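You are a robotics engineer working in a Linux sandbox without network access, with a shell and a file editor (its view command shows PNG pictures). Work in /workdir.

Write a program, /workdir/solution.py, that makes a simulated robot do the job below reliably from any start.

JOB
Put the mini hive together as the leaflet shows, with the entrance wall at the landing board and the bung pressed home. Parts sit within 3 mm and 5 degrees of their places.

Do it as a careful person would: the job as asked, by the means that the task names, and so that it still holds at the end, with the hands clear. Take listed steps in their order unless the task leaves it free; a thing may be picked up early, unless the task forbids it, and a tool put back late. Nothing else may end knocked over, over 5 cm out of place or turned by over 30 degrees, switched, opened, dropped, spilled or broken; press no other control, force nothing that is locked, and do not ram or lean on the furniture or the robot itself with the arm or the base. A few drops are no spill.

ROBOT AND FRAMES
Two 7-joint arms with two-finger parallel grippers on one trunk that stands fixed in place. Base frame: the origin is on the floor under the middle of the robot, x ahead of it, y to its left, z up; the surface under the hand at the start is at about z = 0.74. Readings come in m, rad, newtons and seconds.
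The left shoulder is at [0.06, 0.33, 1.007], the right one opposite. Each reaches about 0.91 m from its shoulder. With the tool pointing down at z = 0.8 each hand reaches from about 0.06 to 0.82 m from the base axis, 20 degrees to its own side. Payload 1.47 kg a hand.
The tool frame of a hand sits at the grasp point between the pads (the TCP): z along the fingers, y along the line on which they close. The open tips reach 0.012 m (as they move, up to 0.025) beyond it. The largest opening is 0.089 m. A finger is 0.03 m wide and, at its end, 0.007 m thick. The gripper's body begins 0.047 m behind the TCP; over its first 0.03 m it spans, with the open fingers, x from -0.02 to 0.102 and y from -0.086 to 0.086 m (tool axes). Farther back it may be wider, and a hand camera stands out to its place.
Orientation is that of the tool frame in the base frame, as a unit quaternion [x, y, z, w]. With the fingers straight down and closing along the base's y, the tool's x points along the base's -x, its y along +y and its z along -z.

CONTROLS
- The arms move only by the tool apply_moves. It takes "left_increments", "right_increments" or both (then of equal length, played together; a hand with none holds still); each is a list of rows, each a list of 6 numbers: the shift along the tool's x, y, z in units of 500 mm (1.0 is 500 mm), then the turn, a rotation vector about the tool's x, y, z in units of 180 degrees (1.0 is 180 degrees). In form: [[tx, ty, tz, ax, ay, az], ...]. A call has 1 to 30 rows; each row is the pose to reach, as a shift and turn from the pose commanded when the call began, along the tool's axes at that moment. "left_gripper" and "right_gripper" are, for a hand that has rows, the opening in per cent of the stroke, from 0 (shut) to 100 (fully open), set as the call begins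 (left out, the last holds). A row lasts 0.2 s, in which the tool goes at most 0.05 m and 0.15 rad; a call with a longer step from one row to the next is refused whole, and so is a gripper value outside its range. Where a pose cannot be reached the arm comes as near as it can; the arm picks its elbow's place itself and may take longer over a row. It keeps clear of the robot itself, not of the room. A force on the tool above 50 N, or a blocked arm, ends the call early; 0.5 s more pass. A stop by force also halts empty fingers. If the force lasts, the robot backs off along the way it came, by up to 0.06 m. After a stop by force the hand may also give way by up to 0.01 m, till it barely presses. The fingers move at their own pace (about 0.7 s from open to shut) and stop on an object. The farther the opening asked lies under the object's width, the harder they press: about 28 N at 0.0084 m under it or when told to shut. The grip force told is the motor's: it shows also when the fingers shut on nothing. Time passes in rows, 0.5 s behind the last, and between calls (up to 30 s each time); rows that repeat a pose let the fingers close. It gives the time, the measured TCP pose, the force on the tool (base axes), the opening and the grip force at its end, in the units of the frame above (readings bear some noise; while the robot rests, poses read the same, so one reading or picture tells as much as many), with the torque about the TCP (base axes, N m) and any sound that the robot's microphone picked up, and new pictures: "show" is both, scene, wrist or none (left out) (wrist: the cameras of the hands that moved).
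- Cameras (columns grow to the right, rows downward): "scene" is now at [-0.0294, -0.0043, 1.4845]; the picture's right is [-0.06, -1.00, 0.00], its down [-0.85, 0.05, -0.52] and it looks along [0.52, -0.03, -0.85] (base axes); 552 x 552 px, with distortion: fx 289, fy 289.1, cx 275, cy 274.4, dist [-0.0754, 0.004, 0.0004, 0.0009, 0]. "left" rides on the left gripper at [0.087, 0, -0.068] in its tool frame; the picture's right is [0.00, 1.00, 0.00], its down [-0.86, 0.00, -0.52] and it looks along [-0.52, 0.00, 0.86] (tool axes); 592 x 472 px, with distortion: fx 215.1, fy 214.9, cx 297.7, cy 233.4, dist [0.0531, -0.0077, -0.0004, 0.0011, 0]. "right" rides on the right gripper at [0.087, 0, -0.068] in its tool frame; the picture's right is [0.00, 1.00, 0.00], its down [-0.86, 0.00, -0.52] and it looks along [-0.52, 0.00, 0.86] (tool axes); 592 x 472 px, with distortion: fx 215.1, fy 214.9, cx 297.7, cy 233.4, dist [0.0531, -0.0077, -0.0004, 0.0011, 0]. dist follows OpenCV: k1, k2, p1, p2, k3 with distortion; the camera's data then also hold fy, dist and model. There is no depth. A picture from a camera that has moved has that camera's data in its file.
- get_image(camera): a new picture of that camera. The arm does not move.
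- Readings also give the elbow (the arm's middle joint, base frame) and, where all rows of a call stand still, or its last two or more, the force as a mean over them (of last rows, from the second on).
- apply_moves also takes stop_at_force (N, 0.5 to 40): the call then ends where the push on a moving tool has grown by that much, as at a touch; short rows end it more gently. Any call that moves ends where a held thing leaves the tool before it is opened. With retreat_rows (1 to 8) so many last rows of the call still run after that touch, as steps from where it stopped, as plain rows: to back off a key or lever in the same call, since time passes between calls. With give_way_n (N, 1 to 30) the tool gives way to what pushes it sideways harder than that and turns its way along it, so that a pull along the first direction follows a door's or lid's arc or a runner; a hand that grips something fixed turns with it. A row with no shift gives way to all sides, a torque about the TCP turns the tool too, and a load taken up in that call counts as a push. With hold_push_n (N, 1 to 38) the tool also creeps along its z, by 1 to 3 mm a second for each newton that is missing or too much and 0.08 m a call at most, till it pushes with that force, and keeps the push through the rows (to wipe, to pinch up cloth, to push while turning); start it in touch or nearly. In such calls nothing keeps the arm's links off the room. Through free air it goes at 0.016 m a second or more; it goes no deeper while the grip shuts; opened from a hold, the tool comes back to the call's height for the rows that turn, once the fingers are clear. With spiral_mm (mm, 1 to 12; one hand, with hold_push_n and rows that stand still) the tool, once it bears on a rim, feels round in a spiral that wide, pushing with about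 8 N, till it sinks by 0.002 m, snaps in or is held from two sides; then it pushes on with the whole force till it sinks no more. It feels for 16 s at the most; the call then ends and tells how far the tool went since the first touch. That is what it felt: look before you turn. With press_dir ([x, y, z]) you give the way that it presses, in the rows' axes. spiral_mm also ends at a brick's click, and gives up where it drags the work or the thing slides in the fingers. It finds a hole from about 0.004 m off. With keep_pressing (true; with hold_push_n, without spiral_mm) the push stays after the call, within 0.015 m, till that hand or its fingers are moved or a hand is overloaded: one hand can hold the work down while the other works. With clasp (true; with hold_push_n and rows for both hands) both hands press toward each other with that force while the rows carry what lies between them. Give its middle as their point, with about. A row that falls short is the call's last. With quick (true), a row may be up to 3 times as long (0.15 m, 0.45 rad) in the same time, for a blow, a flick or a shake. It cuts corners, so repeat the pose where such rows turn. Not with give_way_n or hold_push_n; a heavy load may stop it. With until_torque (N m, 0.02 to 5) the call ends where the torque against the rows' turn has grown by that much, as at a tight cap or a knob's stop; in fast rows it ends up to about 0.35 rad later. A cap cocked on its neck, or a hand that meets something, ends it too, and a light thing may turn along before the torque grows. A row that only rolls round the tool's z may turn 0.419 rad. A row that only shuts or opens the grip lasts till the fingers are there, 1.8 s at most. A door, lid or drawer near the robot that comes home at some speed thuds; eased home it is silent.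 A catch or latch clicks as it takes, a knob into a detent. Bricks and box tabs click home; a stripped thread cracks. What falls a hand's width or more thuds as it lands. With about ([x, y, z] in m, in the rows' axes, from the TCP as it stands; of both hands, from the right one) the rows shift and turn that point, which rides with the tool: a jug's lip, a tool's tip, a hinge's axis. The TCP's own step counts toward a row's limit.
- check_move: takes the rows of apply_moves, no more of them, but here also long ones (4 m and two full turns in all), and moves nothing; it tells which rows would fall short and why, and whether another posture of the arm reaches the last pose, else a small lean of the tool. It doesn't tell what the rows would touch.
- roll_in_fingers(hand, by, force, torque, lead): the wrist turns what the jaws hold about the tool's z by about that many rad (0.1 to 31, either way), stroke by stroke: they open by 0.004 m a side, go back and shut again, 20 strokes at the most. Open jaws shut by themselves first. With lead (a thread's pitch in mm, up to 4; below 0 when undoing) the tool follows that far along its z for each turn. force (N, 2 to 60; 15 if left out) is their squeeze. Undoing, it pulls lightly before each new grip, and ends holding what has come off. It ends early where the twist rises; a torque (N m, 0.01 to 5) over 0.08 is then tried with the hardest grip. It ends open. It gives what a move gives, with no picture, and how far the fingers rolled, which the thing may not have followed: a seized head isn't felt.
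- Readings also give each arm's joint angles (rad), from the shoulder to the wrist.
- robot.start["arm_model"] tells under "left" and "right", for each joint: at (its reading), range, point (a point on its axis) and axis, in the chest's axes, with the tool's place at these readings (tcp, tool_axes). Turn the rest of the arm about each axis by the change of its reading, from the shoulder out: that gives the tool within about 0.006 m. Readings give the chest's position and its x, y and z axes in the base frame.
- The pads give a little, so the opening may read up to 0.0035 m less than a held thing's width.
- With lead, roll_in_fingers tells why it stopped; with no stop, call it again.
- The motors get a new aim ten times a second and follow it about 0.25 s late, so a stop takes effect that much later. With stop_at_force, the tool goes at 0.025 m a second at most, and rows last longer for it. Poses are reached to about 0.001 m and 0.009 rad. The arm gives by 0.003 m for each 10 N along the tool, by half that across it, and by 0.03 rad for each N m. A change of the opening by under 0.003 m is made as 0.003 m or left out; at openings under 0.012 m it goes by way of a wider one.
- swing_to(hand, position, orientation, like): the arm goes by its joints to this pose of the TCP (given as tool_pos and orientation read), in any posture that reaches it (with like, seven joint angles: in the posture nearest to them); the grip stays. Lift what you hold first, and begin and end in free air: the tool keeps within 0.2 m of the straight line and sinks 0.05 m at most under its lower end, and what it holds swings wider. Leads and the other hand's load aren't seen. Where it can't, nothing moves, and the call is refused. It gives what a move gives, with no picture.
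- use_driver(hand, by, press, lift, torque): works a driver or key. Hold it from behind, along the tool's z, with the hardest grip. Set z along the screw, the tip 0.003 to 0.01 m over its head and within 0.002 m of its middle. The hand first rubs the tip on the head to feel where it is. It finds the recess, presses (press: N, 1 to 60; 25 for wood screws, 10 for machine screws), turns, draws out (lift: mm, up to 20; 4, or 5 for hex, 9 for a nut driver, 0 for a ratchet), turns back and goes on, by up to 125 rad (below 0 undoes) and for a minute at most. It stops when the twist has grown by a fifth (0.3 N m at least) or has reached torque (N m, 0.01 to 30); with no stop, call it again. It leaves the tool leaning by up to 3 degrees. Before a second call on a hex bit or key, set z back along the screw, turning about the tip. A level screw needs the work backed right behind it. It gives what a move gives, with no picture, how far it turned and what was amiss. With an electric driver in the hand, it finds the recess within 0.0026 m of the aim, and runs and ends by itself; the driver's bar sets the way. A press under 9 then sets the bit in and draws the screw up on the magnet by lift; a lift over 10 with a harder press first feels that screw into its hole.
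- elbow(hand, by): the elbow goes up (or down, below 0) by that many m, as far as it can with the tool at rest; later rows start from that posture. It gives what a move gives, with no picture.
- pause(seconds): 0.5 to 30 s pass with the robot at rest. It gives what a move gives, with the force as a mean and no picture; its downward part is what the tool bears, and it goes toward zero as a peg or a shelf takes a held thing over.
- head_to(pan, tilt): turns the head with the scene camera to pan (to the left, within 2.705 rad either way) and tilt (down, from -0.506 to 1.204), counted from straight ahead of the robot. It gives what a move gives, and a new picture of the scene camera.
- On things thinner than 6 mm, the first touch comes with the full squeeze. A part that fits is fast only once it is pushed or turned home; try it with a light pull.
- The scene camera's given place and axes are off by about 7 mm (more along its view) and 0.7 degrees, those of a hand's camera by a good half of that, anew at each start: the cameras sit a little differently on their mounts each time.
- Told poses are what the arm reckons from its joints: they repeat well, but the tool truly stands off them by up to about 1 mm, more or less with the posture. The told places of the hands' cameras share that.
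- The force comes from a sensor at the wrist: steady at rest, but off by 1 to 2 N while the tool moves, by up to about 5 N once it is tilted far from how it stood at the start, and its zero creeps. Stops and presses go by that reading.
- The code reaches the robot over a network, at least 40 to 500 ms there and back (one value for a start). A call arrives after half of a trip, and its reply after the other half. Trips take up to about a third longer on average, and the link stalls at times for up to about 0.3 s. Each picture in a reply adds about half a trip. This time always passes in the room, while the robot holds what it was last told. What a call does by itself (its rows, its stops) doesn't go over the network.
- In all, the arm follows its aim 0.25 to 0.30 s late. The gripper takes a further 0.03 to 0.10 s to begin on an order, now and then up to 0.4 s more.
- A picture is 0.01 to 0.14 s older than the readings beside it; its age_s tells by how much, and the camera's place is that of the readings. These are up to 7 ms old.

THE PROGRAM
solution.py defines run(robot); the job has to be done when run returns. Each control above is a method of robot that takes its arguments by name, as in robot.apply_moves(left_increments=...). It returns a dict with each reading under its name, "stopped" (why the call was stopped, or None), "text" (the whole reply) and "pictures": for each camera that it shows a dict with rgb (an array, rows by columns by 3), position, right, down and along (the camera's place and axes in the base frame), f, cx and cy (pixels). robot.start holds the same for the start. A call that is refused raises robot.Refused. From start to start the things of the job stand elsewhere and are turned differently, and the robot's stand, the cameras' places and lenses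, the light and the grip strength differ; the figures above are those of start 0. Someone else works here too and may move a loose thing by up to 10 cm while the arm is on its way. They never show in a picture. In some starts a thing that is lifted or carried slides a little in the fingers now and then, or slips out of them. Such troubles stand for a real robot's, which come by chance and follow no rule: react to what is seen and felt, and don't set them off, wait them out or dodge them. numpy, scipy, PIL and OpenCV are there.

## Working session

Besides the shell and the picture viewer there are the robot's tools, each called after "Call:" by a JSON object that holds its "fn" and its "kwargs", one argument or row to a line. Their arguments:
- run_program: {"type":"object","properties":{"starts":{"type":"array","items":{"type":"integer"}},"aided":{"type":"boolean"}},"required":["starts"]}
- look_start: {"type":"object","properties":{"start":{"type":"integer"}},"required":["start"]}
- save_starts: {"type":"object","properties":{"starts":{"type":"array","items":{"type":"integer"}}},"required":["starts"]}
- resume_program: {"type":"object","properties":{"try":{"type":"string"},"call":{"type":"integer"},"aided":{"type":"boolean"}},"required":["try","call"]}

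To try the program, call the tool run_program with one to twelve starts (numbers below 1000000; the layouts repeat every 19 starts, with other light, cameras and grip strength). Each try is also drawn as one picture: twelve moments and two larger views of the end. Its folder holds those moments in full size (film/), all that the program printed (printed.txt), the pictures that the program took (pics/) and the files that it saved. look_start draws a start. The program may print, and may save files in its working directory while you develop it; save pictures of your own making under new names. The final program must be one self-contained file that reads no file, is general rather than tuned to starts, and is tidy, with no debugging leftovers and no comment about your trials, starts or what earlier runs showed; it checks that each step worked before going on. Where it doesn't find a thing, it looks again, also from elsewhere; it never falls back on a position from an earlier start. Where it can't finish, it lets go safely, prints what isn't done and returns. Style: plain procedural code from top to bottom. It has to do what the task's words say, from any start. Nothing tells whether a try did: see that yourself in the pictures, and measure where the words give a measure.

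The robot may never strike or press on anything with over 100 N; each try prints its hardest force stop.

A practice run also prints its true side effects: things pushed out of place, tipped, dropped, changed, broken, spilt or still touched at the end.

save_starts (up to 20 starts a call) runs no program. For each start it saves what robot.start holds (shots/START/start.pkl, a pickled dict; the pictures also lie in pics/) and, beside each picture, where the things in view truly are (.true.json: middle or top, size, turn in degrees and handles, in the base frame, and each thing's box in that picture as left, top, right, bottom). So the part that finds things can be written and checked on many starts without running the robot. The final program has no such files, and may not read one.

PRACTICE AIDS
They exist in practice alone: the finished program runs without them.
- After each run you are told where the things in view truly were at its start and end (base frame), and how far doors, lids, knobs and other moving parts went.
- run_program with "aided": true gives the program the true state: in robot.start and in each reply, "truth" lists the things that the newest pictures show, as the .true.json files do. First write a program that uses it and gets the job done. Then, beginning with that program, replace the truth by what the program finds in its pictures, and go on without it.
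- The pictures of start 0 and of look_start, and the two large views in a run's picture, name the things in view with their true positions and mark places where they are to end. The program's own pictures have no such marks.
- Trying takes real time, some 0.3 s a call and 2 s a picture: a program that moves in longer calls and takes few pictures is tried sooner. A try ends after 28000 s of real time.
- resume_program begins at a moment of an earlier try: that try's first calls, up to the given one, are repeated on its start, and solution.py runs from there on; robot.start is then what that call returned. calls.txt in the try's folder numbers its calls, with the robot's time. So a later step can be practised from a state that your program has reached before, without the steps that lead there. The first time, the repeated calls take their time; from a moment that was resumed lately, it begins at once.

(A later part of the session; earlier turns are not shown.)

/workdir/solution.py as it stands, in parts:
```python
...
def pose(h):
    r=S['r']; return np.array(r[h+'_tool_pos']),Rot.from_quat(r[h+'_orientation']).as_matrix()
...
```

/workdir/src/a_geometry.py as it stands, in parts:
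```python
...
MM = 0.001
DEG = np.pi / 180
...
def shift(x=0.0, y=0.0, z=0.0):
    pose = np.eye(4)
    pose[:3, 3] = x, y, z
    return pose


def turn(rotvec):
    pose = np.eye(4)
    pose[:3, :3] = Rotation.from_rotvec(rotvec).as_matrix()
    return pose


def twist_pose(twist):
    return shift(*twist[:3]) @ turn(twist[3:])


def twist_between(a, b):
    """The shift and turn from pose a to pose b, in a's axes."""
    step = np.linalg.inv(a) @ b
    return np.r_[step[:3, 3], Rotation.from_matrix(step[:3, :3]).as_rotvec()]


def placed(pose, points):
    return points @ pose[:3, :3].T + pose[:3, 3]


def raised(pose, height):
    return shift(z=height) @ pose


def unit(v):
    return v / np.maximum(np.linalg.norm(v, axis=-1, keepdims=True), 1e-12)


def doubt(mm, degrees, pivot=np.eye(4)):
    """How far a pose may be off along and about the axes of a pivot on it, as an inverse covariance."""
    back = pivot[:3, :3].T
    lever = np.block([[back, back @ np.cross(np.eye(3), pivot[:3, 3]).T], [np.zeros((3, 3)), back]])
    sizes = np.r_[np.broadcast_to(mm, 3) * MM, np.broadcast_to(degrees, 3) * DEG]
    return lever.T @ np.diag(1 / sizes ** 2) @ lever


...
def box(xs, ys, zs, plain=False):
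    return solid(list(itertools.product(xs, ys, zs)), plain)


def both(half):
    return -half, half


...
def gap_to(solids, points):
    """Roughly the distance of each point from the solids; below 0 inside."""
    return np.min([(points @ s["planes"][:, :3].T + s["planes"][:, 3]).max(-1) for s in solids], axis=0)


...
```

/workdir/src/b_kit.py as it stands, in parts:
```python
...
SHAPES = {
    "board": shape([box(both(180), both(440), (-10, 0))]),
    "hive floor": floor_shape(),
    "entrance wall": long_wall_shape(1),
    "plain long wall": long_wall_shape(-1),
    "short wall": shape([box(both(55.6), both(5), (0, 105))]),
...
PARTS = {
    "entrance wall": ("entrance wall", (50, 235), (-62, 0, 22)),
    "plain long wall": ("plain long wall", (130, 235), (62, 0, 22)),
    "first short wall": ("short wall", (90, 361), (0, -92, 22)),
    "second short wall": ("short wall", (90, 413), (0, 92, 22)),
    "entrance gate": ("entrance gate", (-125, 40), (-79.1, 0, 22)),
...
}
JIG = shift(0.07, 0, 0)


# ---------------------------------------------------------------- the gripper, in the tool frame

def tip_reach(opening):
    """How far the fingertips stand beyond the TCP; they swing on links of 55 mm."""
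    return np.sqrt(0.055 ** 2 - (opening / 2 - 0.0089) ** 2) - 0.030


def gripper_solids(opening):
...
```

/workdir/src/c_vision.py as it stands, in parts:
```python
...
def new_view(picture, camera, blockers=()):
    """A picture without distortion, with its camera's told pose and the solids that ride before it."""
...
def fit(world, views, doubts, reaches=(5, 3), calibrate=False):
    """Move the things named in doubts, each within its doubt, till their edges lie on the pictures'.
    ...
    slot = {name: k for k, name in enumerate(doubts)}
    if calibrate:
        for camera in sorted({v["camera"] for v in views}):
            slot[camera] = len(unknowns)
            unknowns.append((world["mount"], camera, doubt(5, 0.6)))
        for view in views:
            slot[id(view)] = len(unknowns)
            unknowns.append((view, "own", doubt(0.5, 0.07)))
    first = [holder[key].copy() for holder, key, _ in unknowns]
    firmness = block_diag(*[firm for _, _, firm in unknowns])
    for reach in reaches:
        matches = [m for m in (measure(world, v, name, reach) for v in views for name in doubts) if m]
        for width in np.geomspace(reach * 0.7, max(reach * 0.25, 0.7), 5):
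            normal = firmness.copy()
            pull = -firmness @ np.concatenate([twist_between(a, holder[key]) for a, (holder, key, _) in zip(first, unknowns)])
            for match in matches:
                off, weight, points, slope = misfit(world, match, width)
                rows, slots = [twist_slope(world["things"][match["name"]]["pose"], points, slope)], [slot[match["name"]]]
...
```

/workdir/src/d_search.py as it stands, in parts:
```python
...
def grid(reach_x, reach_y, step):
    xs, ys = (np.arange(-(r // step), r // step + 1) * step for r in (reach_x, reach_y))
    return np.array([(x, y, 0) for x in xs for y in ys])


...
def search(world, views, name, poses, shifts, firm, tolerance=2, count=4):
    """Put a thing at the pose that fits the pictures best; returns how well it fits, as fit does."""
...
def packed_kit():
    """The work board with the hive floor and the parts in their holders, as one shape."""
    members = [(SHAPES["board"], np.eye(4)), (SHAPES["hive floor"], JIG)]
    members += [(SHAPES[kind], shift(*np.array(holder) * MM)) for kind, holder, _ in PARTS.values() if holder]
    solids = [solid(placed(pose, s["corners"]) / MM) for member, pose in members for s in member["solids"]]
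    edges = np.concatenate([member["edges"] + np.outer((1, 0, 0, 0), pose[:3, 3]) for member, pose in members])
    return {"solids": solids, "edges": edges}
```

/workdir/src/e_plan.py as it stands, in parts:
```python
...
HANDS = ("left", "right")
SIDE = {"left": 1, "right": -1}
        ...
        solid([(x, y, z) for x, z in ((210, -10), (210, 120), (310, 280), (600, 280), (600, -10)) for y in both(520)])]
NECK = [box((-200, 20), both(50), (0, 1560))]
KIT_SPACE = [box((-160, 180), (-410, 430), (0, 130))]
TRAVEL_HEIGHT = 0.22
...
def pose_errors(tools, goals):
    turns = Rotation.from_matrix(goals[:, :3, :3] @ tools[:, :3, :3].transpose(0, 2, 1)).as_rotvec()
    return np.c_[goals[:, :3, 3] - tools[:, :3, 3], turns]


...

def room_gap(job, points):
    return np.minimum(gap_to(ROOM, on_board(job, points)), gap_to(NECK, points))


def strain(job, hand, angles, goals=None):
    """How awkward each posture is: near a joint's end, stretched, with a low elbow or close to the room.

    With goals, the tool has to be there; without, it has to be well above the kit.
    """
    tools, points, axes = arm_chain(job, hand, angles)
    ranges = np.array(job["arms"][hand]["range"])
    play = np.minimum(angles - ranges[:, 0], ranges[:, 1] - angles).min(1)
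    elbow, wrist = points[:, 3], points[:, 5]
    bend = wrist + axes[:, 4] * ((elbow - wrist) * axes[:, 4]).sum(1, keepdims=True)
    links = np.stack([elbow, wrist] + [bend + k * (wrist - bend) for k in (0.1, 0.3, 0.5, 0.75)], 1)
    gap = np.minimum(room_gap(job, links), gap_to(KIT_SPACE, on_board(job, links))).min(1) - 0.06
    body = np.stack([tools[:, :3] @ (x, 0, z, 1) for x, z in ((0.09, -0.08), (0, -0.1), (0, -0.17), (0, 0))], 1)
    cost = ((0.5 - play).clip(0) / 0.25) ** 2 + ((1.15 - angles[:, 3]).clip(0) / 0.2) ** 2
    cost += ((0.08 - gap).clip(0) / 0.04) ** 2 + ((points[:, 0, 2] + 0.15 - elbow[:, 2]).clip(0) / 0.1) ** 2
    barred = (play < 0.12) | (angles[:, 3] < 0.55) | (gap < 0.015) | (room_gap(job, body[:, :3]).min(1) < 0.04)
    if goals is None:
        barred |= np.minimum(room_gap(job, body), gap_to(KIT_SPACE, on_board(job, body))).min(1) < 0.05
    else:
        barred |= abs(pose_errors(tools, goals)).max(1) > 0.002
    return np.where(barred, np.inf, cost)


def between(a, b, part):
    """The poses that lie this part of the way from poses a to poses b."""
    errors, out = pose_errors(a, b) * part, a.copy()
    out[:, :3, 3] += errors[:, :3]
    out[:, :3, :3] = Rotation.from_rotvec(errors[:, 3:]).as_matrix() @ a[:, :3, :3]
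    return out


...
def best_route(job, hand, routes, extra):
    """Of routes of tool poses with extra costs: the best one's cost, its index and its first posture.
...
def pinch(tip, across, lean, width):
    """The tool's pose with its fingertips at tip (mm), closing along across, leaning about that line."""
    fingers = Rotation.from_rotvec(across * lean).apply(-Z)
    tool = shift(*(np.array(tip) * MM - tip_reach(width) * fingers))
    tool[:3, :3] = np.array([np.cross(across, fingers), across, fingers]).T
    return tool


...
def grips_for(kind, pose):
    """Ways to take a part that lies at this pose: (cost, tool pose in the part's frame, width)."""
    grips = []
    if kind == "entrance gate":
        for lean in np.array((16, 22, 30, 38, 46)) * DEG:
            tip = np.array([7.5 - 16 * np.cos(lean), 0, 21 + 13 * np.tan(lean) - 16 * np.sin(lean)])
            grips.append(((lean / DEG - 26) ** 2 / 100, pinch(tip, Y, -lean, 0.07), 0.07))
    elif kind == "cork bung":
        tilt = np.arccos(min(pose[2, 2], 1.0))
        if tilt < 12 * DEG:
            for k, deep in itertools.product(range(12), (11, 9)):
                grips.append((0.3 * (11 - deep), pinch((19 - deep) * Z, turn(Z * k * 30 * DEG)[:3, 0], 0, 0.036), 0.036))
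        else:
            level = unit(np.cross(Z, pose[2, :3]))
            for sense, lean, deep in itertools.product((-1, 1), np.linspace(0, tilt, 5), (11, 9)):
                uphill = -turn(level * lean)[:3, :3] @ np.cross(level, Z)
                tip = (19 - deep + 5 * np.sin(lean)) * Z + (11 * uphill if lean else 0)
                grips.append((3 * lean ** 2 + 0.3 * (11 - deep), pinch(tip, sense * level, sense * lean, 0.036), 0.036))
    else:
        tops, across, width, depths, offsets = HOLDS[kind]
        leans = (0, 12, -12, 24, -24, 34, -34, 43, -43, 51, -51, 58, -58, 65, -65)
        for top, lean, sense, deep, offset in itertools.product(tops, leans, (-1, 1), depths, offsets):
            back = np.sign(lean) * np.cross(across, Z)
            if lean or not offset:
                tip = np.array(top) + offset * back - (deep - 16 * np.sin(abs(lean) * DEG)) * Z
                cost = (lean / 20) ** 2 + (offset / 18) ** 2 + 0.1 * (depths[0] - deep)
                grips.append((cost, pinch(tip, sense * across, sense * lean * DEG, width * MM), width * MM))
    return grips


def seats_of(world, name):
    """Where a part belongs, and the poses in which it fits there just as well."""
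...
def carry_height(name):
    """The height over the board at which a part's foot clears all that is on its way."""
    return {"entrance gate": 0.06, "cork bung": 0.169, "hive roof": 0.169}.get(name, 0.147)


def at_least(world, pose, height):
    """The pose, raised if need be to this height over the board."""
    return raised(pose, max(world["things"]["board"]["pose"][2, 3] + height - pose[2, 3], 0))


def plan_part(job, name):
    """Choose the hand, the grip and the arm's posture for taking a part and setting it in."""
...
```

```bash
cd /workdir; python3 - <<'E'
p='src/e_plan.py'; s=open(p).read()
s=s.replace('''NECK = [box((-200, 20), both(50), (0, 1560))]
''','''# The same in the base frame: the robot's neck, and the other arm's foot and parked hand.
OWN_BODY = {hand: [box((-200, 20), both(50), (0, 1560)), box((-20, 140), (-250 * s, -410 * s), (700, 1400)),
                   box((0, 320), (-390 * s, -600 * s), (1050, 1500))] for hand, s in SIDE.items()}
''')
s=s.replace('def room_gap(job, points):','def room_gap(job, hand, points):').replace('gap_to(NECK, points)','gap_to(OWN_BODY[hand], points)').replace('room_gap(job, links)','room_gap(job, hand, links)').replace('room_gap(job, body','room_gap(job, hand, body')
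s=s.replace('(11, 9))','(11, 9, 7))')
open(p,'w').write(s)
p='src/c_vision.py'; s=open(p).read()
s=s.replace('''    first = [holder[key].copy() for holder, key, _ in unknowns]
''','''    first = [holder[key].copy() if key == "pose" else np.eye(4) for holder, key, _ in unknowns]
''')
open(p,'w').write(s)
E
cat > src/f_motion.py <<'E'
# ---------------------------------------------------------------- moving

class Mishap(Exception):
    """A step went wrong."""


def tool_of(job, hand):
    tool = shift(*job["reading"][hand + "_tool_pos"])
    tool[:3, :3] = Rotation.from_quat(job["reading"][hand + "_orientation"]).as_matrix()
    return tool


def opening_of(job, hand):
    return job["reading"][hand + "_gripper_width"]


def move(job, hand, poses, **options):
    """Take the tool through these poses, a row each. Returns why it stopped early, or None."""
    for k in range(0, len(poses), 30):
        rows = [(twist_between(job["aim"][hand], p) / np.repeat((0.5, np.pi), 3)).tolist() for p in poses[k:k + 30]]
        job["reading"] = job["robot"].apply_moves(**{hand + "_increments": rows}, **options)
        stopped, tool = job["reading"]["stopped"], tool_of(job, hand)
        job["aim"][hand] = poses[k:k + 30][-1]
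        if stopped and "row's line" in job["reading"]["text"]:
            job["aim"][hand] = raised(job["aim"][hand], tool[2, 3] - job["aim"][hand][2, 3])
        elif stopped or abs(twist_between(job["aim"][hand], tool)[:3]).max() > 0.006:
            job["aim"][hand], stopped = tool, stopped or "the pose is out of reach"
        if stopped:
            return stopped
    return None


def line(start, end, step, turn_step=0.12):
    """Poses along a straight line, after start and up to end."""
    errors = pose_errors(start[None], end[None])[0]
    count = int(max(np.linalg.norm(errors[:3]) / step, np.linalg.norm(errors[3:]) / turn_step) - 1e-6) + 1
    return [between(start[None], end[None], k / count)[0] for k in range(1, count + 1)]


def glide(job, hand, goal, step=0.04, **options):
    stopped = move(job, hand, line(job["aim"][hand], goal, step), **options)
    if stopped:
        raise Mishap(f"the {hand} hand was stopped: {stopped}")


def lower(job, hand, height, step, force):
    """Go straight down to this height of the TCP, or till the hand feels that force. True at a touch."""
    aim = job["aim"][hand]
    return move(job, hand, line(aim, raised(aim, height - aim[2, 3]), step), stop_at_force=force) is not None


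def settle(job, hand, goal):
    """Reach a pose more exactly than the arm's least step: each detour leaves a new, small error."""
    aim = goal
    glide(job, hand, aim, 0.01)
    for _ in range(10):
        errors = pose_errors(tool_of(job, hand)[None], goal[None])[0]
        wrong = abs(errors) > np.r_[0.22 * MM, 0.22 * MM, np.inf, np.repeat(0.13 * DEG, 3)]
        if not wrong.any():
            break
        aim = nudged(aim, 0.3 * errors * wrong)
        if move(job, hand, [nudged(aim, np.sign(errors) * wrong * np.repeat((2.5 * MM, 1.1 * DEG), 3)), aim]):
            raise Mishap(f"the {hand} hand was stopped")


def nudged(pose, twist):
    """The pose shifted along the base's axes, and turned about them on the spot."""
    out = turn(twist[3:]) @ pose
    out[:3, 3] = pose[:3, 3] + twist[:3]
    return out


def set_fingers(job, hand, opening):
    move(job, hand, [job["aim"][hand]], **{hand + "_gripper": float(np.clip(100 * opening / FULL_OPENING, 0, 100))})


def rise(job, hand):
    glide(job, hand, at_least(job["world"], job["aim"][hand], TRAVEL_HEIGHT), 0.03)


def travel(job, hand, goal, posture):
    """Go through free air: straight, or by the joints where a posture is given."""
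    if posture is None:
        glide(job, hand, goal)
        return
    orientation = Rotation.from_matrix(goal[:3, :3]).as_quat()
    job["reading"] = job["robot"].swing_to(hand=hand, position=goal[:3, 3].tolist(), orientation=orientation.tolist(), like=posture.tolist())
    job["aim"][hand] = tool_of(job, hand)
    if job["reading"]["stopped"]:
        raise Mishap(f"the {hand} arm was stopped: {job['reading']['stopped']}")


def travel_to_one_of(job, hand, goals, extra):
    """Go to the handiest of these poses, all well above the kit. False if none can be reached."""
    cost, k, posture = best_route(job, hand, np.array(goals)[:, None], extra)
    if np.isfinite(cost):
        travel(job, hand, goals[k], posture)
    return np.isfinite(cost)


def park(job, hand):
    """Bring a hand out of the other's way and out of the head camera's view."""
    if hand not in job["parked"]:
        rise(job, hand)
        spot = shift(0.22, 0.47 * SIDE[hand], 1.08) @ turn(Y * np.pi)
        if not travel_to_one_of(job, hand, [spot @ turn(Z * k * 45 * DEG) for k in range(8)], np.zeros(8)):
            raise Mishap(f"the {hand} hand finds no way to its parking place")
        job["parked"].add(hand)


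def take_turn(job, hand):
    """Give the space over the board to this hand."""
    park(job, "left" if hand == "right" else "right")
    job["parked"].discard(hand)
    rise(job, hand)


E
cat > src/g_look.py <<'E'
# ---------------------------------------------------------------- looking about

def look(job, camera):
    job["reading"] = job["robot"].get_image(camera=camera)
    fingers = [(gripper_solids(opening_of(job, camera)), tool_of(job, camera))] if camera in HANDS else []
    return new_view(job["reading"]["pictures"][camera], camera, fingers)


def look_at(job, hand, target, heading, slant):
    """A view of a point from about this heading and slant (degrees), or None if it is out of reach."""
    goals, extra = [], []
    for more_heading, more_slant, back in itertools.product((0, -25, 25, -50, 50), (0, -14, 14), (0, 0.05)):
        tool = turn(Z * (heading + more_heading) * DEG) @ turn(Y * (180 + CAMERA_SLANT - slant - more_slant) * DEG)
        sight = tool[:3, :3] @ turn(-Y * CAMERA_SLANT * DEG)[:3, 2]
        lens = tool[:3, :3] @ CAMERA_SPOT
        height = job["world"]["things"]["board"]["pose"][2, 3] + TRAVEL_HEIGHT + lens[2] - target[2]
        tool[:3, 3] = target + sight * height / sight[2] - lens - back * X
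        goals.append(tool)
        extra.append((more_heading / 20) ** 2 + (more_slant / 10) ** 2 + 20 * back)
    return look(job, hand) if travel_to_one_of(job, hand, goals, extra) else None


def borne_out(rating, least=0.55):
    return rating[0] > least and rating[1] > 8


def find_kit(job):
    """Find the work board roughly, with the head camera."""
    world = {"mount": job["world"]["mount"], "things": {"kit": {"shape": packed_kit()}}}
    poses = [shift(0.5, 0, TABLE_HEIGHT + 0.01) @ turn(Z * a * DEG) for a in range(-30, 31, 3)]
    view = new_view(job["reading"]["pictures"]["scene"], "scene")
    for pan, tilt in ((0, 1.0), (-0.3, 0.9), (0.3, 0.9), (0, 0.7)):
        if borne_out(search(world, [view], "kit", poses, grid(0.24, 0.36, 0.008), doubt(10, (1, 1, 3))), 0.68):
            return world
        for hand in HANDS:
            glide(job, hand, shift(0.22, 0.47 * SIDE[hand], 1.08) @ turn(Y * np.pi))
        job["reading"] = job["robot"].head_to(pan=pan, tilt=tilt)
        view = look(job, "scene")
    raise Mishap("the kit is not to be seen")


def survey(job):
    """Find the kit, and from several views of it how each hand's camera sits on its mount."""
    world, kit_world = job["world"], find_kit(job)
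    kit, views = kit_world["things"]["kit"], []
    kit["pose"] = upright(kit["pose"], TABLE_HEIGHT + 0.01)
    world["things"]["board"] = {"shape": SHAPES["board"], "pose": kit["pose"]}
    for hand in ("right", "left"):
        take_turn(job, hand)
        side, seen = SIDE[hand], 0
        for x, y, heading, slant in ((-0.04, 0.2, 0, 12), (0.02, 0.22, 55, 31), (0.0, 0.03, -75, 31), (0.07, 0.05, -10, 48), (0.0, 0.1, -45, 8)):
            view = look_at(job, hand, placed(kit["pose"], np.array([x, y * side, 0.05])), heading * side, slant)
            if view is None:
                continue
            known, reach = kit["pose"], 0.016 if views else 0.036
            rating = search(kit_world, [view], "kit", [known @ turn(Z * a * DEG) for a in (-2, 0, 2)], grid(reach, reach, 0.004), doubt(10, 1.5), 3, 3)
            if borne_out(rating, 0.6):
                known = known if views else kit["pose"]
                view["own"] = np.linalg.inv(view["told"]) @ known @ np.linalg.inv(kit["pose"]) @ view["told"]
                views.append(view)
                seen += 1
            kit["pose"] = known
        if seen < 3:
            raise Mishap(f"the {hand} hand's camera does not show the kit")
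    fit(kit_world, views, {"kit": doubt(10, 1.5)}, (3, 3, 3), calibrate=True)
    world["things"]["board"]["pose"] = board = upright(kit["pose"])
    world["things"]["hive floor"] = {"shape": SHAPES["hive floor"], "pose": board @ JIG}
    for name, (kind, holder, _) in PARTS.items():
        if holder:
            world["things"][name] = {"shape": SHAPES[kind], "pose": board @ shift(*np.array(holder) * MM)}
    return views


E
python3 - <<'E'
p='/workdir/src/a_geometry.py'; s=open(p).read()
s=s.replace('''def unit(v):''','''def upright(pose, height=None):
    """The pose without its tilt, at its own height or the given one."""
    return shift(*pose[:2, 3], pose[2, 3] if height is None else height) @ turn(Z * np.arctan2(pose[1, 0], pose[0, 0]))


def unit(v):''')
open(p,'w').write(s)
p='/workdir/src/b_kit.py'; s=open(p).read()
s=s.replace('JIG = shift(0.07, 0, 0)\n','JIG = shift(0.07, 0, 0)\nTABLE_HEIGHT = 0.74\n')
s=s.replace('''def tip_reach(''','''FULL_OPENING = 0.0888
CAMERA_SPOT, CAMERA_SLANT = np.array([0.087, 0, -0.068]), 31


def tip_reach(''')
open(p,'w').write(s)
E
cat > src/z_run.py <<'E'
def run(robot):
    start = robot.start
    chest = shift(*start["chest position"])
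    chest[:3, :3] = Rotation.from_matrix(np.array(start["chest axes"]).T).as_matrix()
    job = {"robot": robot, "reading": start, "arms": start["arm_model"], "chest": chest, "parked": set(),
           "world": {"things": {}, "mount": {camera: np.eye(4) for camera in HANDS + ("scene",)}}}
    job["aim"] = {hand: tool_of(job, hand) for hand in HANDS}
    views = survey(job)
    import pickle
    pickle.dump((job["world"], views), open("survey.pkl", "wb"))
    for c in HANDS:
        t = twist_between(np.eye(4), job["world"]["mount"][c]); print(c, (t[:3]*1e3).round(1), (t[3:]/DEG).round(2))
    print(len(views), job["world"]["things"]["board"]["pose"][:3].round(4).tolist())
    print(np.array([twist_between(np.eye(4), v["own"]) / np.repeat((MM, DEG), 3) for v in views]).std(0).round(2))
E
cat > dev/build.sh <<'E'
#!/bin/bash
cd /workdir; cat src/*.py > solution.py; if [ "$1" != clean ] && [ -f dev/spy.py ]; then cat dev/spy.py >> solution.py; fi; python3 -c "import ast;ast.parse(open('solution.py').read())"
E
chmod +x dev/build.sh; dev/build.sh
```

```text
(no output)
```

Call:
{"fn": "run_program", "kwargs": {
  "starts": [0,14]
}}

```text
start 0: the program crashed; ended at 11 s after 5 calls; force stops 0; side effects: none; picture: runs/010_start0/film.png
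truly, at the start (base frame, m): entrance wall middle [0.474, 0.185, 0.802], turned -90.0 degrees; short wall middle [0.51, 0.363, 0.802], turned -90.0 degrees; plain long wall middle [0.546, 0.185, 0.802], turned 90.0 degrees; short wall middle [0.51, 0.311, 0.802], turned -90.0 degrees; wax frame middle [0.325, 0.355, 0.797], turned -90.0 degrees; wax frame middle [0.325, 0.299, 0.797], turned -90.0 degrees; wax frame middle [0.325, 0.243, 0.797], turned -90.0 degrees; wax frame middle [0.325, 0.187, 0.797], turned -90.0 degrees; frame feeder middle [0.325, 0.131, 0.797], turned -90.0 degrees; entrance gate middle [0.295, -0.01, 0.77], turned -90.0 degrees; crown board middle [0.295, -0.324, 0.761], turned 95.0 degrees; hive roof middle [0.51, -0.34, 0.791], turned -90.0 degrees; cork bung middle [0.233, -0.179, 0.756], turned 111.0 degrees; hive floor middle [0.471, -0.05, 0.813], turned -90.0 degrees; mini hive work board middle [0.42, -0.05, 0.753], turned -90.0 degrees
truly, at the end (base frame, m): entrance wall middle [0.474, 0.185, 0.802], turned -90.0 degrees; short wall middle [0.51, 0.363, 0.802], turned -90.0 degrees; plain long wall middle [0.546, 0.185, 0.802], turned 90.0 degrees; short wall middle [0.51, 0.311, 0.802], turned -90.0 degrees; wax frame middle [0.325, 0.355, 0.797], turned -90.0 degrees; wax frame middle [0.325, 0.299, 0.797], turned -90.0 degrees; wax frame middle [0.325, 0.243, 0.797], turned -90.0 degrees; wax frame middle [0.325, 0.187, 0.797], turned -90.0 degrees; frame feeder middle [0.325, 0.131, 0.797], turned -90.0 degrees; entrance gate middle [0.295, -0.01, 0.77], turned -90.0 degrees; crown board middle [0.295, -0.324, 0.761], turned 95.0 degrees; hive roof middle [0.51, -0.34, 0.791], turned -90.0 degrees; cork bung middle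 [0.233, -0.179, 0.756], turned 111.0 degrees; hive floor middle [0.471, -0.05, 0.813], turned -90.0 degrees; mini hive work board middle [0.42, -0.05, 0.753], turned -90.0 degrees; mini hive leaflet middle [0.772, -0.25, 0.873], turned -80.0 degrees
Traceback (most recent call last):
  File "solution.py", line 925, in run
    views = survey(job)
  File "solution.py", line 896, in survey
    view = look_at(job, hand, placed(kit["pose"], np.array([x, y * side, 0.05])), heading * side, slant)
  File "solution.py", line 864, in look_at
    return look(job, hand) if travel_to_one_of(job, hand, goals, extra) else None
           ~~~~^^^^^^^^^^^
  File "solution.py", line 849, in look
    fingers = [(gripper_solids(opening_of(job, camera)), tool_of(job, camera))] if camera in HANDS else []
                               ~~~~~~~~~~^^^^^^^^^^^^^
  File "solution.py", line 741, in opening_of
    return job["reading"][hand + "_gripper_width"]
           ~~~~~~~~~~~~~~^^^^^^^^^^^^^^^^^^^^^^^^^
KeyError: 'right_gripper_width'

start 14: the program crashed; ended at 12 s after 5 calls; force stops 0; side effects: none; picture: runs/010_start14/film.png
truly, at the start (base frame, m): entrance wall middle [0.674, 0.135, 0.802], turned -90.0 degrees; short wall middle [0.71, 0.313, 0.802], turned -90.0 degrees; plain long wall middle [0.746, 0.135, 0.802], turned 90.0 degrees; short wall middle [0.71, 0.261, 0.802], turned -90.0 degrees; wax frame middle [0.525, 0.305, 0.797], turned -90.0 degrees; wax frame middle [0.525, 0.249, 0.797], turned -90.0 degrees; wax frame middle [0.525, 0.193, 0.797], turned -90.0 degrees; wax frame middle [0.525, 0.137, 0.797], turned -90.0 degrees; frame feeder middle [0.525, 0.081, 0.797], turned -90.0 degrees; entrance gate middle [0.495, -0.06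, 0.77], turned -90.0 degrees; crown board middle [0.523, -0.39, 0.761], turned -90.0 degrees; hive roof middle [0.71, -0.39, 0.791], turned -90.0 degrees; cork bung middle [0.515, -0.251, 0.759], turned 162.0 degrees; mini hive work board middle [0.62, -0.1, 0.753], turned -90.0 degrees; hive floor middle [0.671, -0.1, 0.813], turned -90.0 degrees
truly, at the end (base frame, m): entrance wall middle [0.674, 0.135, 0.802], turned -90.0 degrees; short wall middle [0.71, 0.313, 0.802], turned -90.0 degrees; plain long wall middle [0.746, 0.135, 0.802], turned 90.0 degrees; short wall middle [0.71, 0.261, 0.802], turned -90.0 degrees; wax frame middle [0.525, 0.305, 0.797], turned -90.0 degrees; wax frame middle [0.525, 0.249, 0.797], turned -90.0 degrees; wax frame middle [0.525, 0.193, 0.797], turned -90.0 degrees; wax frame middle [0.525, 0.137, 0.797], turned -90.0 degrees; frame feeder middle [0.525, 0.081, 0.797], turned -90.0 degrees; entrance gate middle [0.495, -0.06, 0.77], turned -90.0 degrees; crown board middle [0.523, -0.39, 0.761], turned -90.0 degrees; hive roof middle [0.71, -0.39, 0.791], turned -90.0 degrees; cork bung middle [0.515, -0.251, 0.759], turned 162.0 degrees; hive floor middle [0.671, -0.1, 0.813], turned -90.0 degrees; mini hive work board middle [0.62, -0.1, 0.753], turned -90.0 degrees; mini hive leaflet middle [0.935, -0.335, 0.873], turned -94.0 degrees
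Traceback (most recent call last):
  File "solution.py", line 925, in run
    views = survey(job)
  File "solution.py", line 896, in survey
    view = look_at(job, hand, placed(kit["pose"], np.array([x, y * side, 0.05])), heading * side, slant)
  File "solution.py", line 864, in look_at
    return look(job, hand) if travel_to_one_of(job, hand, goals, extra) else None
           ~~~~^^^^^^^^^^^
  File "solution.py", line 849, in look
    fingers = [(gripper_solids(opening_of(job, camera)), tool_of(job, camera))] if camera in HANDS else []
                               ~~~~~~~~~~^^^^^^^^^^^^^
  File "solution.py", line 741, in opening_of
    return job["reading"][hand + "_gripper_width"]
           ~~~~~~~~~~~~~~^^^^^^^^^^^^^^^^^^^^^^^^^
KeyError: 'right_gripper_width'
```

```bash
cd /workdir; python3 - <<'E'
p='src/g_look.py'; s=open(p).read()
s=s.replace('''    job["reading"] = job["robot"].get_image(camera=camera)
''','')
s=s.replace('new_view(job["reading"]["pictures"][camera], camera, fingers)','new_view(job["robot"].get_image(camera=camera)["pictures"][camera], camera, fingers)')
s=s.replace('''    return views

''','''    for name in ("hive roof", "crown board", "cork bung"):
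        world["things"][name] = {"shape": SHAPES[name], "pose": board}
        if not locate(world, views[::2], name, board, 0.24, 0.5):
            find_again(job, name)


def locate(world, views, name, spot, reach_x, reach_y):
    """Search the pictures for a part that lies loose within reach of a spot."""
    rest = upright(spot, world["things"]["board"]["pose"][2, 3])
    if name == "cork bung":
        poses = [rest, raised(rest, -0.01)]
        poses += [raised(rest, 0.006) @ turn(Z * a * DEG) @ turn(Y * tilt * DEG) @ shift(z=-0.0095)
                  for tilt in (25, 50, 80) for a in range(0, 360, 45)]
        step, firm = 0.005, doubt(8, (20, 20, 1), shift(z=0.01))
    else:
        poses = [rest @ turn(Z * a * DEG) for a in range(0, 360 if len(seats_of(world, name)) == 1 else 180, 5)]
        step, firm = 0.008, doubt((8, 8, 3), (2, 2, 5))
    return borne_out(search(world, views, name, poses, grid(reach_x, reach_y, step), firm, 3))


def find_again(job, name):
    """Look for a part from several sides: around where it was, then all over the board."""
    world = job["world"]
    board, last = world["things"]["board"]["pose"], world["things"][name]["pose"]
    for spot, reach in [(last, 0.13)] + [(board @ shift(y=y), 0.24) for y in (-0.28, 0, 0.28)]:
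        hand = "left" if spot[1, 3] > 0 else "right"
        take_turn(job, hand)
        set_fingers(job, hand, FULL_OPENING)
        views = [look_at(job, hand, spot[:3, 3], heading, slant) for heading, slant in ((0, 12), (-50, 28), (50, 28))]
        if locate(world, [v for v in views if v], name, spot, reach, reach):
            return
    world["things"][name]["pose"] = last
    raise Mishap(f"the {name} is not to be seen")

''')
open(p,'w').write(s)
E
cat > src/h_build.py <<'E'
# ---------------------------------------------------------------- building

# kind: how high over its seat a part meets its guides (mm), and how firmly it is set down (N)
ENTRIES = {"entrance wall": (105, 6), "plain long wall": (105, 6), "short wall": (105, 6), "entrance gate": (18, 4),
           "wax frame": (15, 4), "frame feeder": (15, 4), "crown board": (0, 4), "cork bung": (6, 8), "hive roof": (21, 5)}


def still_there(job, hand, name):
    """Refine a lying part's pose from the hand's picture. False if it is not where it was."""
    world = job["world"]
    before = world["things"][name]["pose"]
    firm = doubt(2, (5, 5, 1), shift(z=0.01)) if name == "cork bung" else doubt((3, 3, 0.7), (0.4, 0.4, 1.5))
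    if borne_out(fit(world, [look(job, hand)], {name: firm})[name]):
        return True
    world["things"][name]["pose"] = before
    return False


def holds(job, plan):
    return -0.005 < opening_of(job, plan["hand"]) - plan["width"] < 0.003


def take(job, name):
    """Grip a part and lift it. Returns the plan with the grip as it is, or None if the part has moved."""
    world, part = job["world"], job["world"]["things"][name]
    plan = plan_part(job, name)
    if plan is None:
        raise Mishap(f"the {name} is out of reach")
    hand = plan["hand"]
    take_turn(job, hand)
    set_fingers(job, hand, FULL_OPENING)
    travel(job, hand, plan["entry"], plan["posture"])
    if not still_there(job, hand, name):
        return None
    glide(job, hand, raised(part["pose"] @ plan["tool"], 0.045), 0.03, **{hand + "_gripper": per_cent(min(plan["width"] + 0.014, 0.086))})
    if not still_there(job, hand, name):
        return None
    goal = part["pose"] @ plan["tool"]
    glide(job, hand, raised(goal, 0.045))
    if lower(job, hand, goal[2, 3], 0.005, 6):
        return None
    off = twist_between(goal, tool_of(job, hand))
    set_fingers(job, hand, 0)
    if not holds(job, plan):
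        set_fingers(job, hand, plan["width"] + 0.014)
        return None
    plan["tool"] = plan["tool"] @ twist_pose(off * (1, 0, 1, 0, 1, 0))
    plan["origin"] = job["aim"][hand]
    job["held"] = plan
    glide(job, hand, raised(job["aim"][hand], 0.02), 0.005)
    glide(job, hand, raised(plan["origin"], at_least(world, part["pose"], carry_height(name))[2, 3] - part["pose"][2, 3]), 0.025)
    return plan


def sight(job, name, plan):
    """From one picture, find how the held part sits in the fingers and where the hive stands."""
    world, hand, part = job["world"], plan["hand"], job["world"]["things"][name]
    if not holds(job, plan):
        raise Mishap(f"the {name} has slipped out of the fingers")
    view, tool = look(job, hand), tool_of(job, hand)
    base = "crown board" if name == "cork bung" else "hive floor"
    part["pose"] = held = tool @ np.linalg.inv(plan["tool"])
    sag = {"entrance gate": 1.5, "crown board": 1.5, "cork bung": 3, "hive roof": 1}.get(name, 0.25)
    firm = doubt((1.5, 0.6, 1.5), (sag, max(sag, 0.7), sag), plan["tool"])
    if not borne_out(fit(world, [view], {name: firm})[name]):
        slid = [tool @ turn(Y * a * DEG) @ np.linalg.inv(plan["tool"]) for a in range(-24, 25, 2)]
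        shifts = grid(0.018, 0.018, 0.0015) @ tool[:3, [0, 2, 1]].T
        if not borne_out(search(world, [view], name, slid, shifts, doubt((2, 0.6, 2), (sag, 2, sag), plan["tool"]))):
            part["pose"] = held
    plan["tool"] = np.linalg.inv(part["pose"]) @ tool
    before = world["things"][base]["pose"]
    if borne_out(fit(world, [view], {base: doubt((1.5, 1.5, 1), (0.12, 0.12, 0.5))})[base]):
        move_hive(job, base, before)
    else:
        world["things"][base]["pose"] = before


def move_hive(job, base, before):
    """Let the hive's other parts follow the one whose pose has just been measured."""
    things = job["world"]["things"]
    change = things[base]["pose"] @ np.linalg.inv(before)
    for name in ["hive floor"] + job["done"]:
        if name != base:
            things[name]["pose"] = change @ things[name]["pose"]


def seat_of(job, name, plan):
    return seats_of(job["world"], name)[0] @ plan["swivel"]


def line_up(job, name, plan, height, trial):
    """Hold the part this high over its seat, off it by a trial shift and turn, as exactly as can be seen."""
    for _ in range(3):
        settle(job, plan["hand"], raised(seat_of(job, name, plan) @ twist_pose(trial), height) @ plan["tool"])
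        sight(job, name, plan)
        off = twist_between(seat_of(job, name, plan) @ twist_pose(trial), job["world"]["things"][name]["pose"])
        if np.linalg.norm(off[:2]) < 0.4 * MM and abs(off[3:]).max() < 0.25 * DEG:
            break


def set_in(job, name, plan):
    """Carry the held part to the hive and lower it into its seat."""
    world, hand = job["world"], plan["hand"]
    mouth, force = ENTRIES[PARTS[name][0]]
    mouth *= MM
    arrival = at_least(world, seat_of(job, name, plan), carry_height(name))
    if name == "entrance gate":
        arrival = shift(*world["things"]["hive floor"]["pose"][:3, 0] * -0.015) @ arrival
    glide(job, hand, arrival @ plan["tool"], 0.03)
    sight(job, name, plan)
    trials = [(0, 0), (0, 0), (0.6, 0), (-0.6, 0), (0, 0.6), (0, -0.6), (0.8, 0.8), (-0.8, -0.8), (0.8, -0.8), (-0.8, 0.8)]
    for x, y in trials:
        glide(job, hand, raised(seat_of(job, name, plan), job["aim"][hand][2, 3] - (seat_of(job, name, plan) @ plan["tool"])[2, 3]) @ plan["tool"], 0.01)
        bottom = (seat_of(job, name, plan) @ plan["tool"])[2, 3]
        if job["aim"][hand][2, 3] > bottom + mouth + 0.012:
            lower(job, hand, bottom + mouth + 0.008, 0.005, 5)
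        line_up(job, name, plan, mouth + 0.005, np.array([x * MM, y * MM, 0, 0, 0, 0]))
        bottom = (seat_of(job, name, plan) @ plan["tool"])[2, 3]
        touched = lower(job, hand, bottom + max(mouth - 0.007, -0.004), 0.001, 3.5)
        if not touched and mouth > 0.015:
            touched = lower(job, hand, bottom + 0.006, 0.004, 9)
        if not touched:
            lower(job, hand, bottom - 0.005, 0.001, force)
        if tool_of(job, hand)[2, 3] - bottom < (0.007 if name == "cork bung" else 0.003):
            return
        glide(job, hand, raised(job["aim"][hand], bottom + mouth + 0.006 - job["aim"][hand][2, 3]), 0.005)
        sight(job, name, plan)
    raise Mishap(f"the {name} does not go in")


def let_go(job, plan):
    hand = plan["hand"]
    set_fingers(job, hand, plan["width"] + 0.005)
    job["held"] = None
    glide(job, hand, raised(job["aim"][hand], 0.045), 0.008)


def is_home(job, hand, name, seat):
    """Whether the part is seen to sit in its seat."""
    world = job["world"]
    base = "crown board" if name == "cork bung" else "hive floor"
    before, place = world["things"][base]["pose"], np.linalg.inv(world["things"][base]["pose"]) @ seat
    world["things"][name]["pose"] = seat
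    ratings = fit(world, [look(job, hand)], {name: doubt(2, 1.5), base: doubt((1.5, 1.5, 1), (0.12, 0.12, 0.5))})
    move_hive(job, base, before)
    off = twist_between(world["things"][base]["pose"] @ place, world["things"][name]["pose"])
    return borne_out(ratings[name]) and np.linalg.norm(off[:3]) < 2.5 * MM and np.linalg.norm(off[3:]) < 3 * DEG


def press_bung(job, hand):
    """Press the bung home with the shut fingertips."""
    world = job["world"]
    top = seats_of(world, "cork bung")[0] @ shift(z=0.019)
    tips = [top @ pinch(0 * Z, turn(Z * k * 30 * DEG)[:3, 0], 0, 0) for k in range(12)]
    rise(job, hand)
    set_fingers(job, hand, 0)
    if not travel_to_one_of(job, hand, [at_least(world, tip, TRAVEL_HEIGHT) for tip in tips], np.zeros(12)):
        raise Mishap("the bung is out of reach")
    lower(job, hand, tips[0][2, 3] + 0.012, 0.005, 6) or lower(job, hand, tips[0][2, 3] - 0.003, 0.002, 6)
    move(job, hand, [job["aim"][hand]] * 20, hold_push_n=38)
    job["aim"][hand] = tool_of(job, hand)
    glide(job, hand, raised(job["aim"][hand], 0.05), 0.01)
    set_fingers(job, hand, FULL_OPENING)


def install(job, name):
    for _ in range(5):
        plan = take(job, name)
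        if plan is None:
            find_again(job, name)
            continue
        set_in(job, name, plan)
        let_go(job, plan)
        if name == "cork bung":
            press_bung(job, plan["hand"])
        home = is_home(job, plan["hand"], name, seat_of(job, name, plan))
        rise(job, plan["hand"])
        return home
    raise Mishap(f"the {name} could not be taken")


E
python3 - <<'E'
p='/workdir/src/f_motion.py'; s=open(p).read()
s=s.replace('''def set_fingers(job, hand, opening):
    move(job, hand, [job["aim"][hand]], **{hand + "_gripper": float(np.clip(100 * opening / FULL_OPENING, 0, 100))})
''','''def per_cent(opening):
    return float(np.clip(100 * opening / FULL_OPENING, 0, 100))


def set_fingers(job, hand, opening):
    move(job, hand, [job["aim"][hand]], **{hand + "_gripper": per_cent(opening)})
''')
open(p,'w').write(s)
E
cat > src/z_run.py <<'E'
def run(robot):
    start = robot.start
    chest = shift(*start["chest position"])
    chest[:3, :3] = Rotation.from_matrix(np.array(start["chest axes"]).T).as_matrix()
    job = {"robot": robot, "reading": start, "arms": start["arm_model"], "chest": chest, "parked": set(), "done": [], "held": None,
           "world": {"things": {}, "mount": {camera: np.eye(4) for camera in HANDS + ("scene",)}}}
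    job["aim"] = {hand: tool_of(job, hand) for hand in HANDS}
    try:
        survey(job)
        for name in PARTS:
            if not install(job, name):
                print("not home", name)
            job["done"].append(name)
        for hand in HANDS:
            park(job, hand)
    except Mishap as mishap:
        print("Not done:", mishap)
E
cat > dev/spy.py <<'E'


# ======== DEV ONLY ========
import pickle as _pk, time as _tm, os as _os, traceback as _tb
_L = open("log.txt", "w"); _S = {"calls": 0, "job": None, "truth": None, "t": 0, "depth": 0}; _REC = []
def _log(*a): print("%4d %5.0f" % (_S["calls"], _S["t"]), *a, file=_L, flush=True)
def _tw(a, b):
    t = twist_between(a, b); return "[%.1f %.1f %.1f | %.2f %.2f %.2f]" % (*(t[:3] / MM), *(t[3:] / DEG))
class _Spy:
    def __init__(s, r): s._r = r; s.start = r.start; s.Refused = r.Refused
    def __getattr__(s, k):
        f = getattr(s._r, k)
        def g(**kw):
            _S["calls"] += 1; r = f(**kw); _S["t"] = r.get("t", _S["t"])
            if r.get("truth"): _S["truth"] = r["truth"]
            if k == "swing_to": _log("   swing", kw["hand"])
            if r.get("stopped") and "as much as was asked" not in r["stopped"]: _log("   STOP", k, r["stopped"])
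            for ln in r.get("text", "").split("\n"):
                if any(w in ln for w in ("sound", "heard", "reach", "click", "thud", "slid", "slip")): _log("   TEXT", ln[:200])
            return r
        return g
def _wrap(name, after):
    f = globals()[name]
    def g(*a, **k):
        pre = after(None, None, *a, **k) if getattr(after, "pre", 0) else None
        r = f(*a, **k); after(r, pre or {}, *a, **k); return r
    globals()[name] = g
_fit, _search, _look, _run = fit, search, look, run
def look(job, camera):
    v = _look(job, camera); v["call"] = _S["calls"]; _S["job"] = job; return v
def _rec(world, views, names):
    _REC.append({"poses": {n: t["pose"].copy() for n, t in world["things"].items()}, "mount": dict(world["mount"]), "names": list(names),
                 "views": [{k: v.get(k) for k in ("call", "camera", "own", "blockers")} for v in views]})
def fit(world, views, doubts, *a, **k):
    b = {n: world["things"][n]["pose"] for n in doubts}; r = _fit(world, views, doubts, *a, **k)
    if not _S["depth"]:
        _rec(world, views, doubts)
        for n in doubts: _log("   fit#%d" % (len(_REC) - 1), n, "q%.2f n%d" % r[n], _tw(b[n], world["things"][n]["pose"]))
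    return r
def search(world, views, name, *a, **k):
    t = _tm.time(); _S["depth"] += 1; r = _search(world, views, name, *a, **k); _S["depth"] -= 1; _rec(world, views, [name]); p = world["things"][name]["pose"]
    _log("   search#%d" % (len(_REC) - 1), name, "q%.2f n%d" % r, (p[:3, 3] * 1e3).round(1), "yaw %.1f tilt %.1f" % (np.degrees(np.arctan2(p[1, 0], p[0, 0])), np.degrees(np.arccos(min(1, p[2, 2])))), "%.1fs" % (_tm.time() - t))
    return r
def _a_lower(r, pre, job, hand, height, step, force):
    rd = job["reading"]; _log("   lower", "TOUCH" if r else "free", "left %.1f" % ((tool_of(job, hand)[2, 3] - height) / MM), "step %.0f" % (step / MM), "F", rd[hand + "_wrist_force"], "M", rd[hand + "_moment"])
_wrap("lower", _a_lower)
def _a_fing(r, pre, job, hand, o):
    if o < 0.088: _log("   fingers %.1f -> %.1f" % (o / MM, opening_of(job, hand) / MM), "F", job["reading"][hand + "_wrist_force"])
_wrap("set_fingers", _a_fing)
def _a_plan(r, pre, job, name):
    if r is None: return _log("PLAN", name, None)
    T = job["world"]["things"][name]["pose"] @ r["tool"]
    _log("PLAN", name, r["hand"], "cost %.1f lean %.0f" % (r["cost"], np.degrees(np.arccos(np.clip(-T[2, 2], -1, 1)))), "x", T[:3, 0].round(1), "tcp", (r["tool"][:3, 3] / MM).round())
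_wrap("plan_part", _a_plan)
def _a_sight(r, pre, job, name, plan):
    _log("   off seat", _tw(seat_of(job, name, plan), job["world"]["things"][name]["pose"]))
_wrap("sight", _a_sight)
def _a_home(r, pre, job, hand, name, *a):
    _log("HOME" if r else "NOT HOME", name, _tw(seats_of(job["world"], name)[0], job["world"]["things"][name]["pose"]))
_wrap("is_home", _a_home)
def _a_survey(r, pre, job):
    for c in HANDS: _log("mount", c, _tw(np.eye(4), job["world"]["mount"][c]))
    _log("board", _tw(np.eye(4), job["world"]["things"]["board"]["pose"]))
_wrap("survey", _a_survey)
def run(robot):
    t = _tm.time()
    try: _run(_Spy(robot))
    finally:
        _log("real %.0f s, cpu %.0f s" % (_tm.time() - t, _tm.process_time())); _pk.dump(_REC, open("rec.pkl", "wb"))
E
dev/build.sh
```

```text
(no output)
```

Call:
{"fn": "run_program", "kwargs": {
  "starts": [2]
}}

```text
start 2: the program ran to its end; ended at 646 s after 568 calls; force stops 0; side effects: mini hive gate is still touched; picture: runs/011_start2/film.png
truly, at the start (base frame, m): entrance wall middle [0.524, 0.185, 0.802], turned -90.0 degrees; short wall middle [0.56, 0.363, 0.802], turned -90.0 degrees; plain long wall middle [0.596, 0.185, 0.802], turned 90.0 degrees; short wall middle [0.56, 0.311, 0.802], turned -90.0 degrees; wax frame middle [0.375, 0.355, 0.797], turned -90.0 degrees; wax frame middle [0.375, 0.299, 0.797], turned -90.0 degrees; wax frame middle [0.375, 0.243, 0.797], turned -90.0 degrees; wax frame middle [0.375, 0.187, 0.797], turned -90.0 degrees; frame feeder middle [0.375, 0.131, 0.797], turned -90.0 degrees; entrance gate middle [0.345, -0.01, 0.77], turned -90.0 degrees; crown board middle [0.373, -0.34, 0.761], turned -90.0 degrees; hive roof middle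 [0.56, -0.34, 0.791], turned -90.0 degrees; cork bung middle [0.307, -0.168, 0.759], turned -53.0 degrees; hive floor middle [0.521, -0.05, 0.813], turned -90.0 degrees; mini hive work board middle [0.47, -0.05, 0.753], turned -90.0 degrees
truly, at the end (base frame, m): entrance wall middle [0.482, -0.048, 0.824], turned -90.0 degrees; short wall middle [0.541, 0.043, 0.824], turned -91.0 degrees; plain long wall middle [0.598, -0.049, 0.824], turned 90.0 degrees; short wall middle [0.54, -0.141, 0.824], turned -90.0 degrees; wax frame middle [0.375, 0.355, 0.797], turned -90.0 degrees; wax frame middle [0.375, 0.299, 0.797], turned -90.0 degrees; wax frame middle [0.375, 0.243, 0.797], turned -90.0 degrees; wax frame middle [0.375, 0.187, 0.797], turned -90.0 degrees; frame feeder middle [0.375, 0.131, 0.797], turned -90.0 degrees; entrance gate middle [0.46, -0.047, 0.814], turned -95.0 degrees; crown board middle [0.373, -0.34, 0.761], turned -90.0 degrees; hive roof middle [0.56, -0.34, 0.791], turned -90.0 degrees; cork bung middle [0.307, -0.168, 0.759], turned -53.0 degrees; mini hive work board middle [0.47, -0.05, 0.753], turned -90.0 degrees; hive floor middle [0.521, -0.049, 0.813], turned -90.0 degrees; mini hive leaflet middle [0.823, -0.272, 0.873], turned -81.0 degrees
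Not done: the entrance gate does not go in
```

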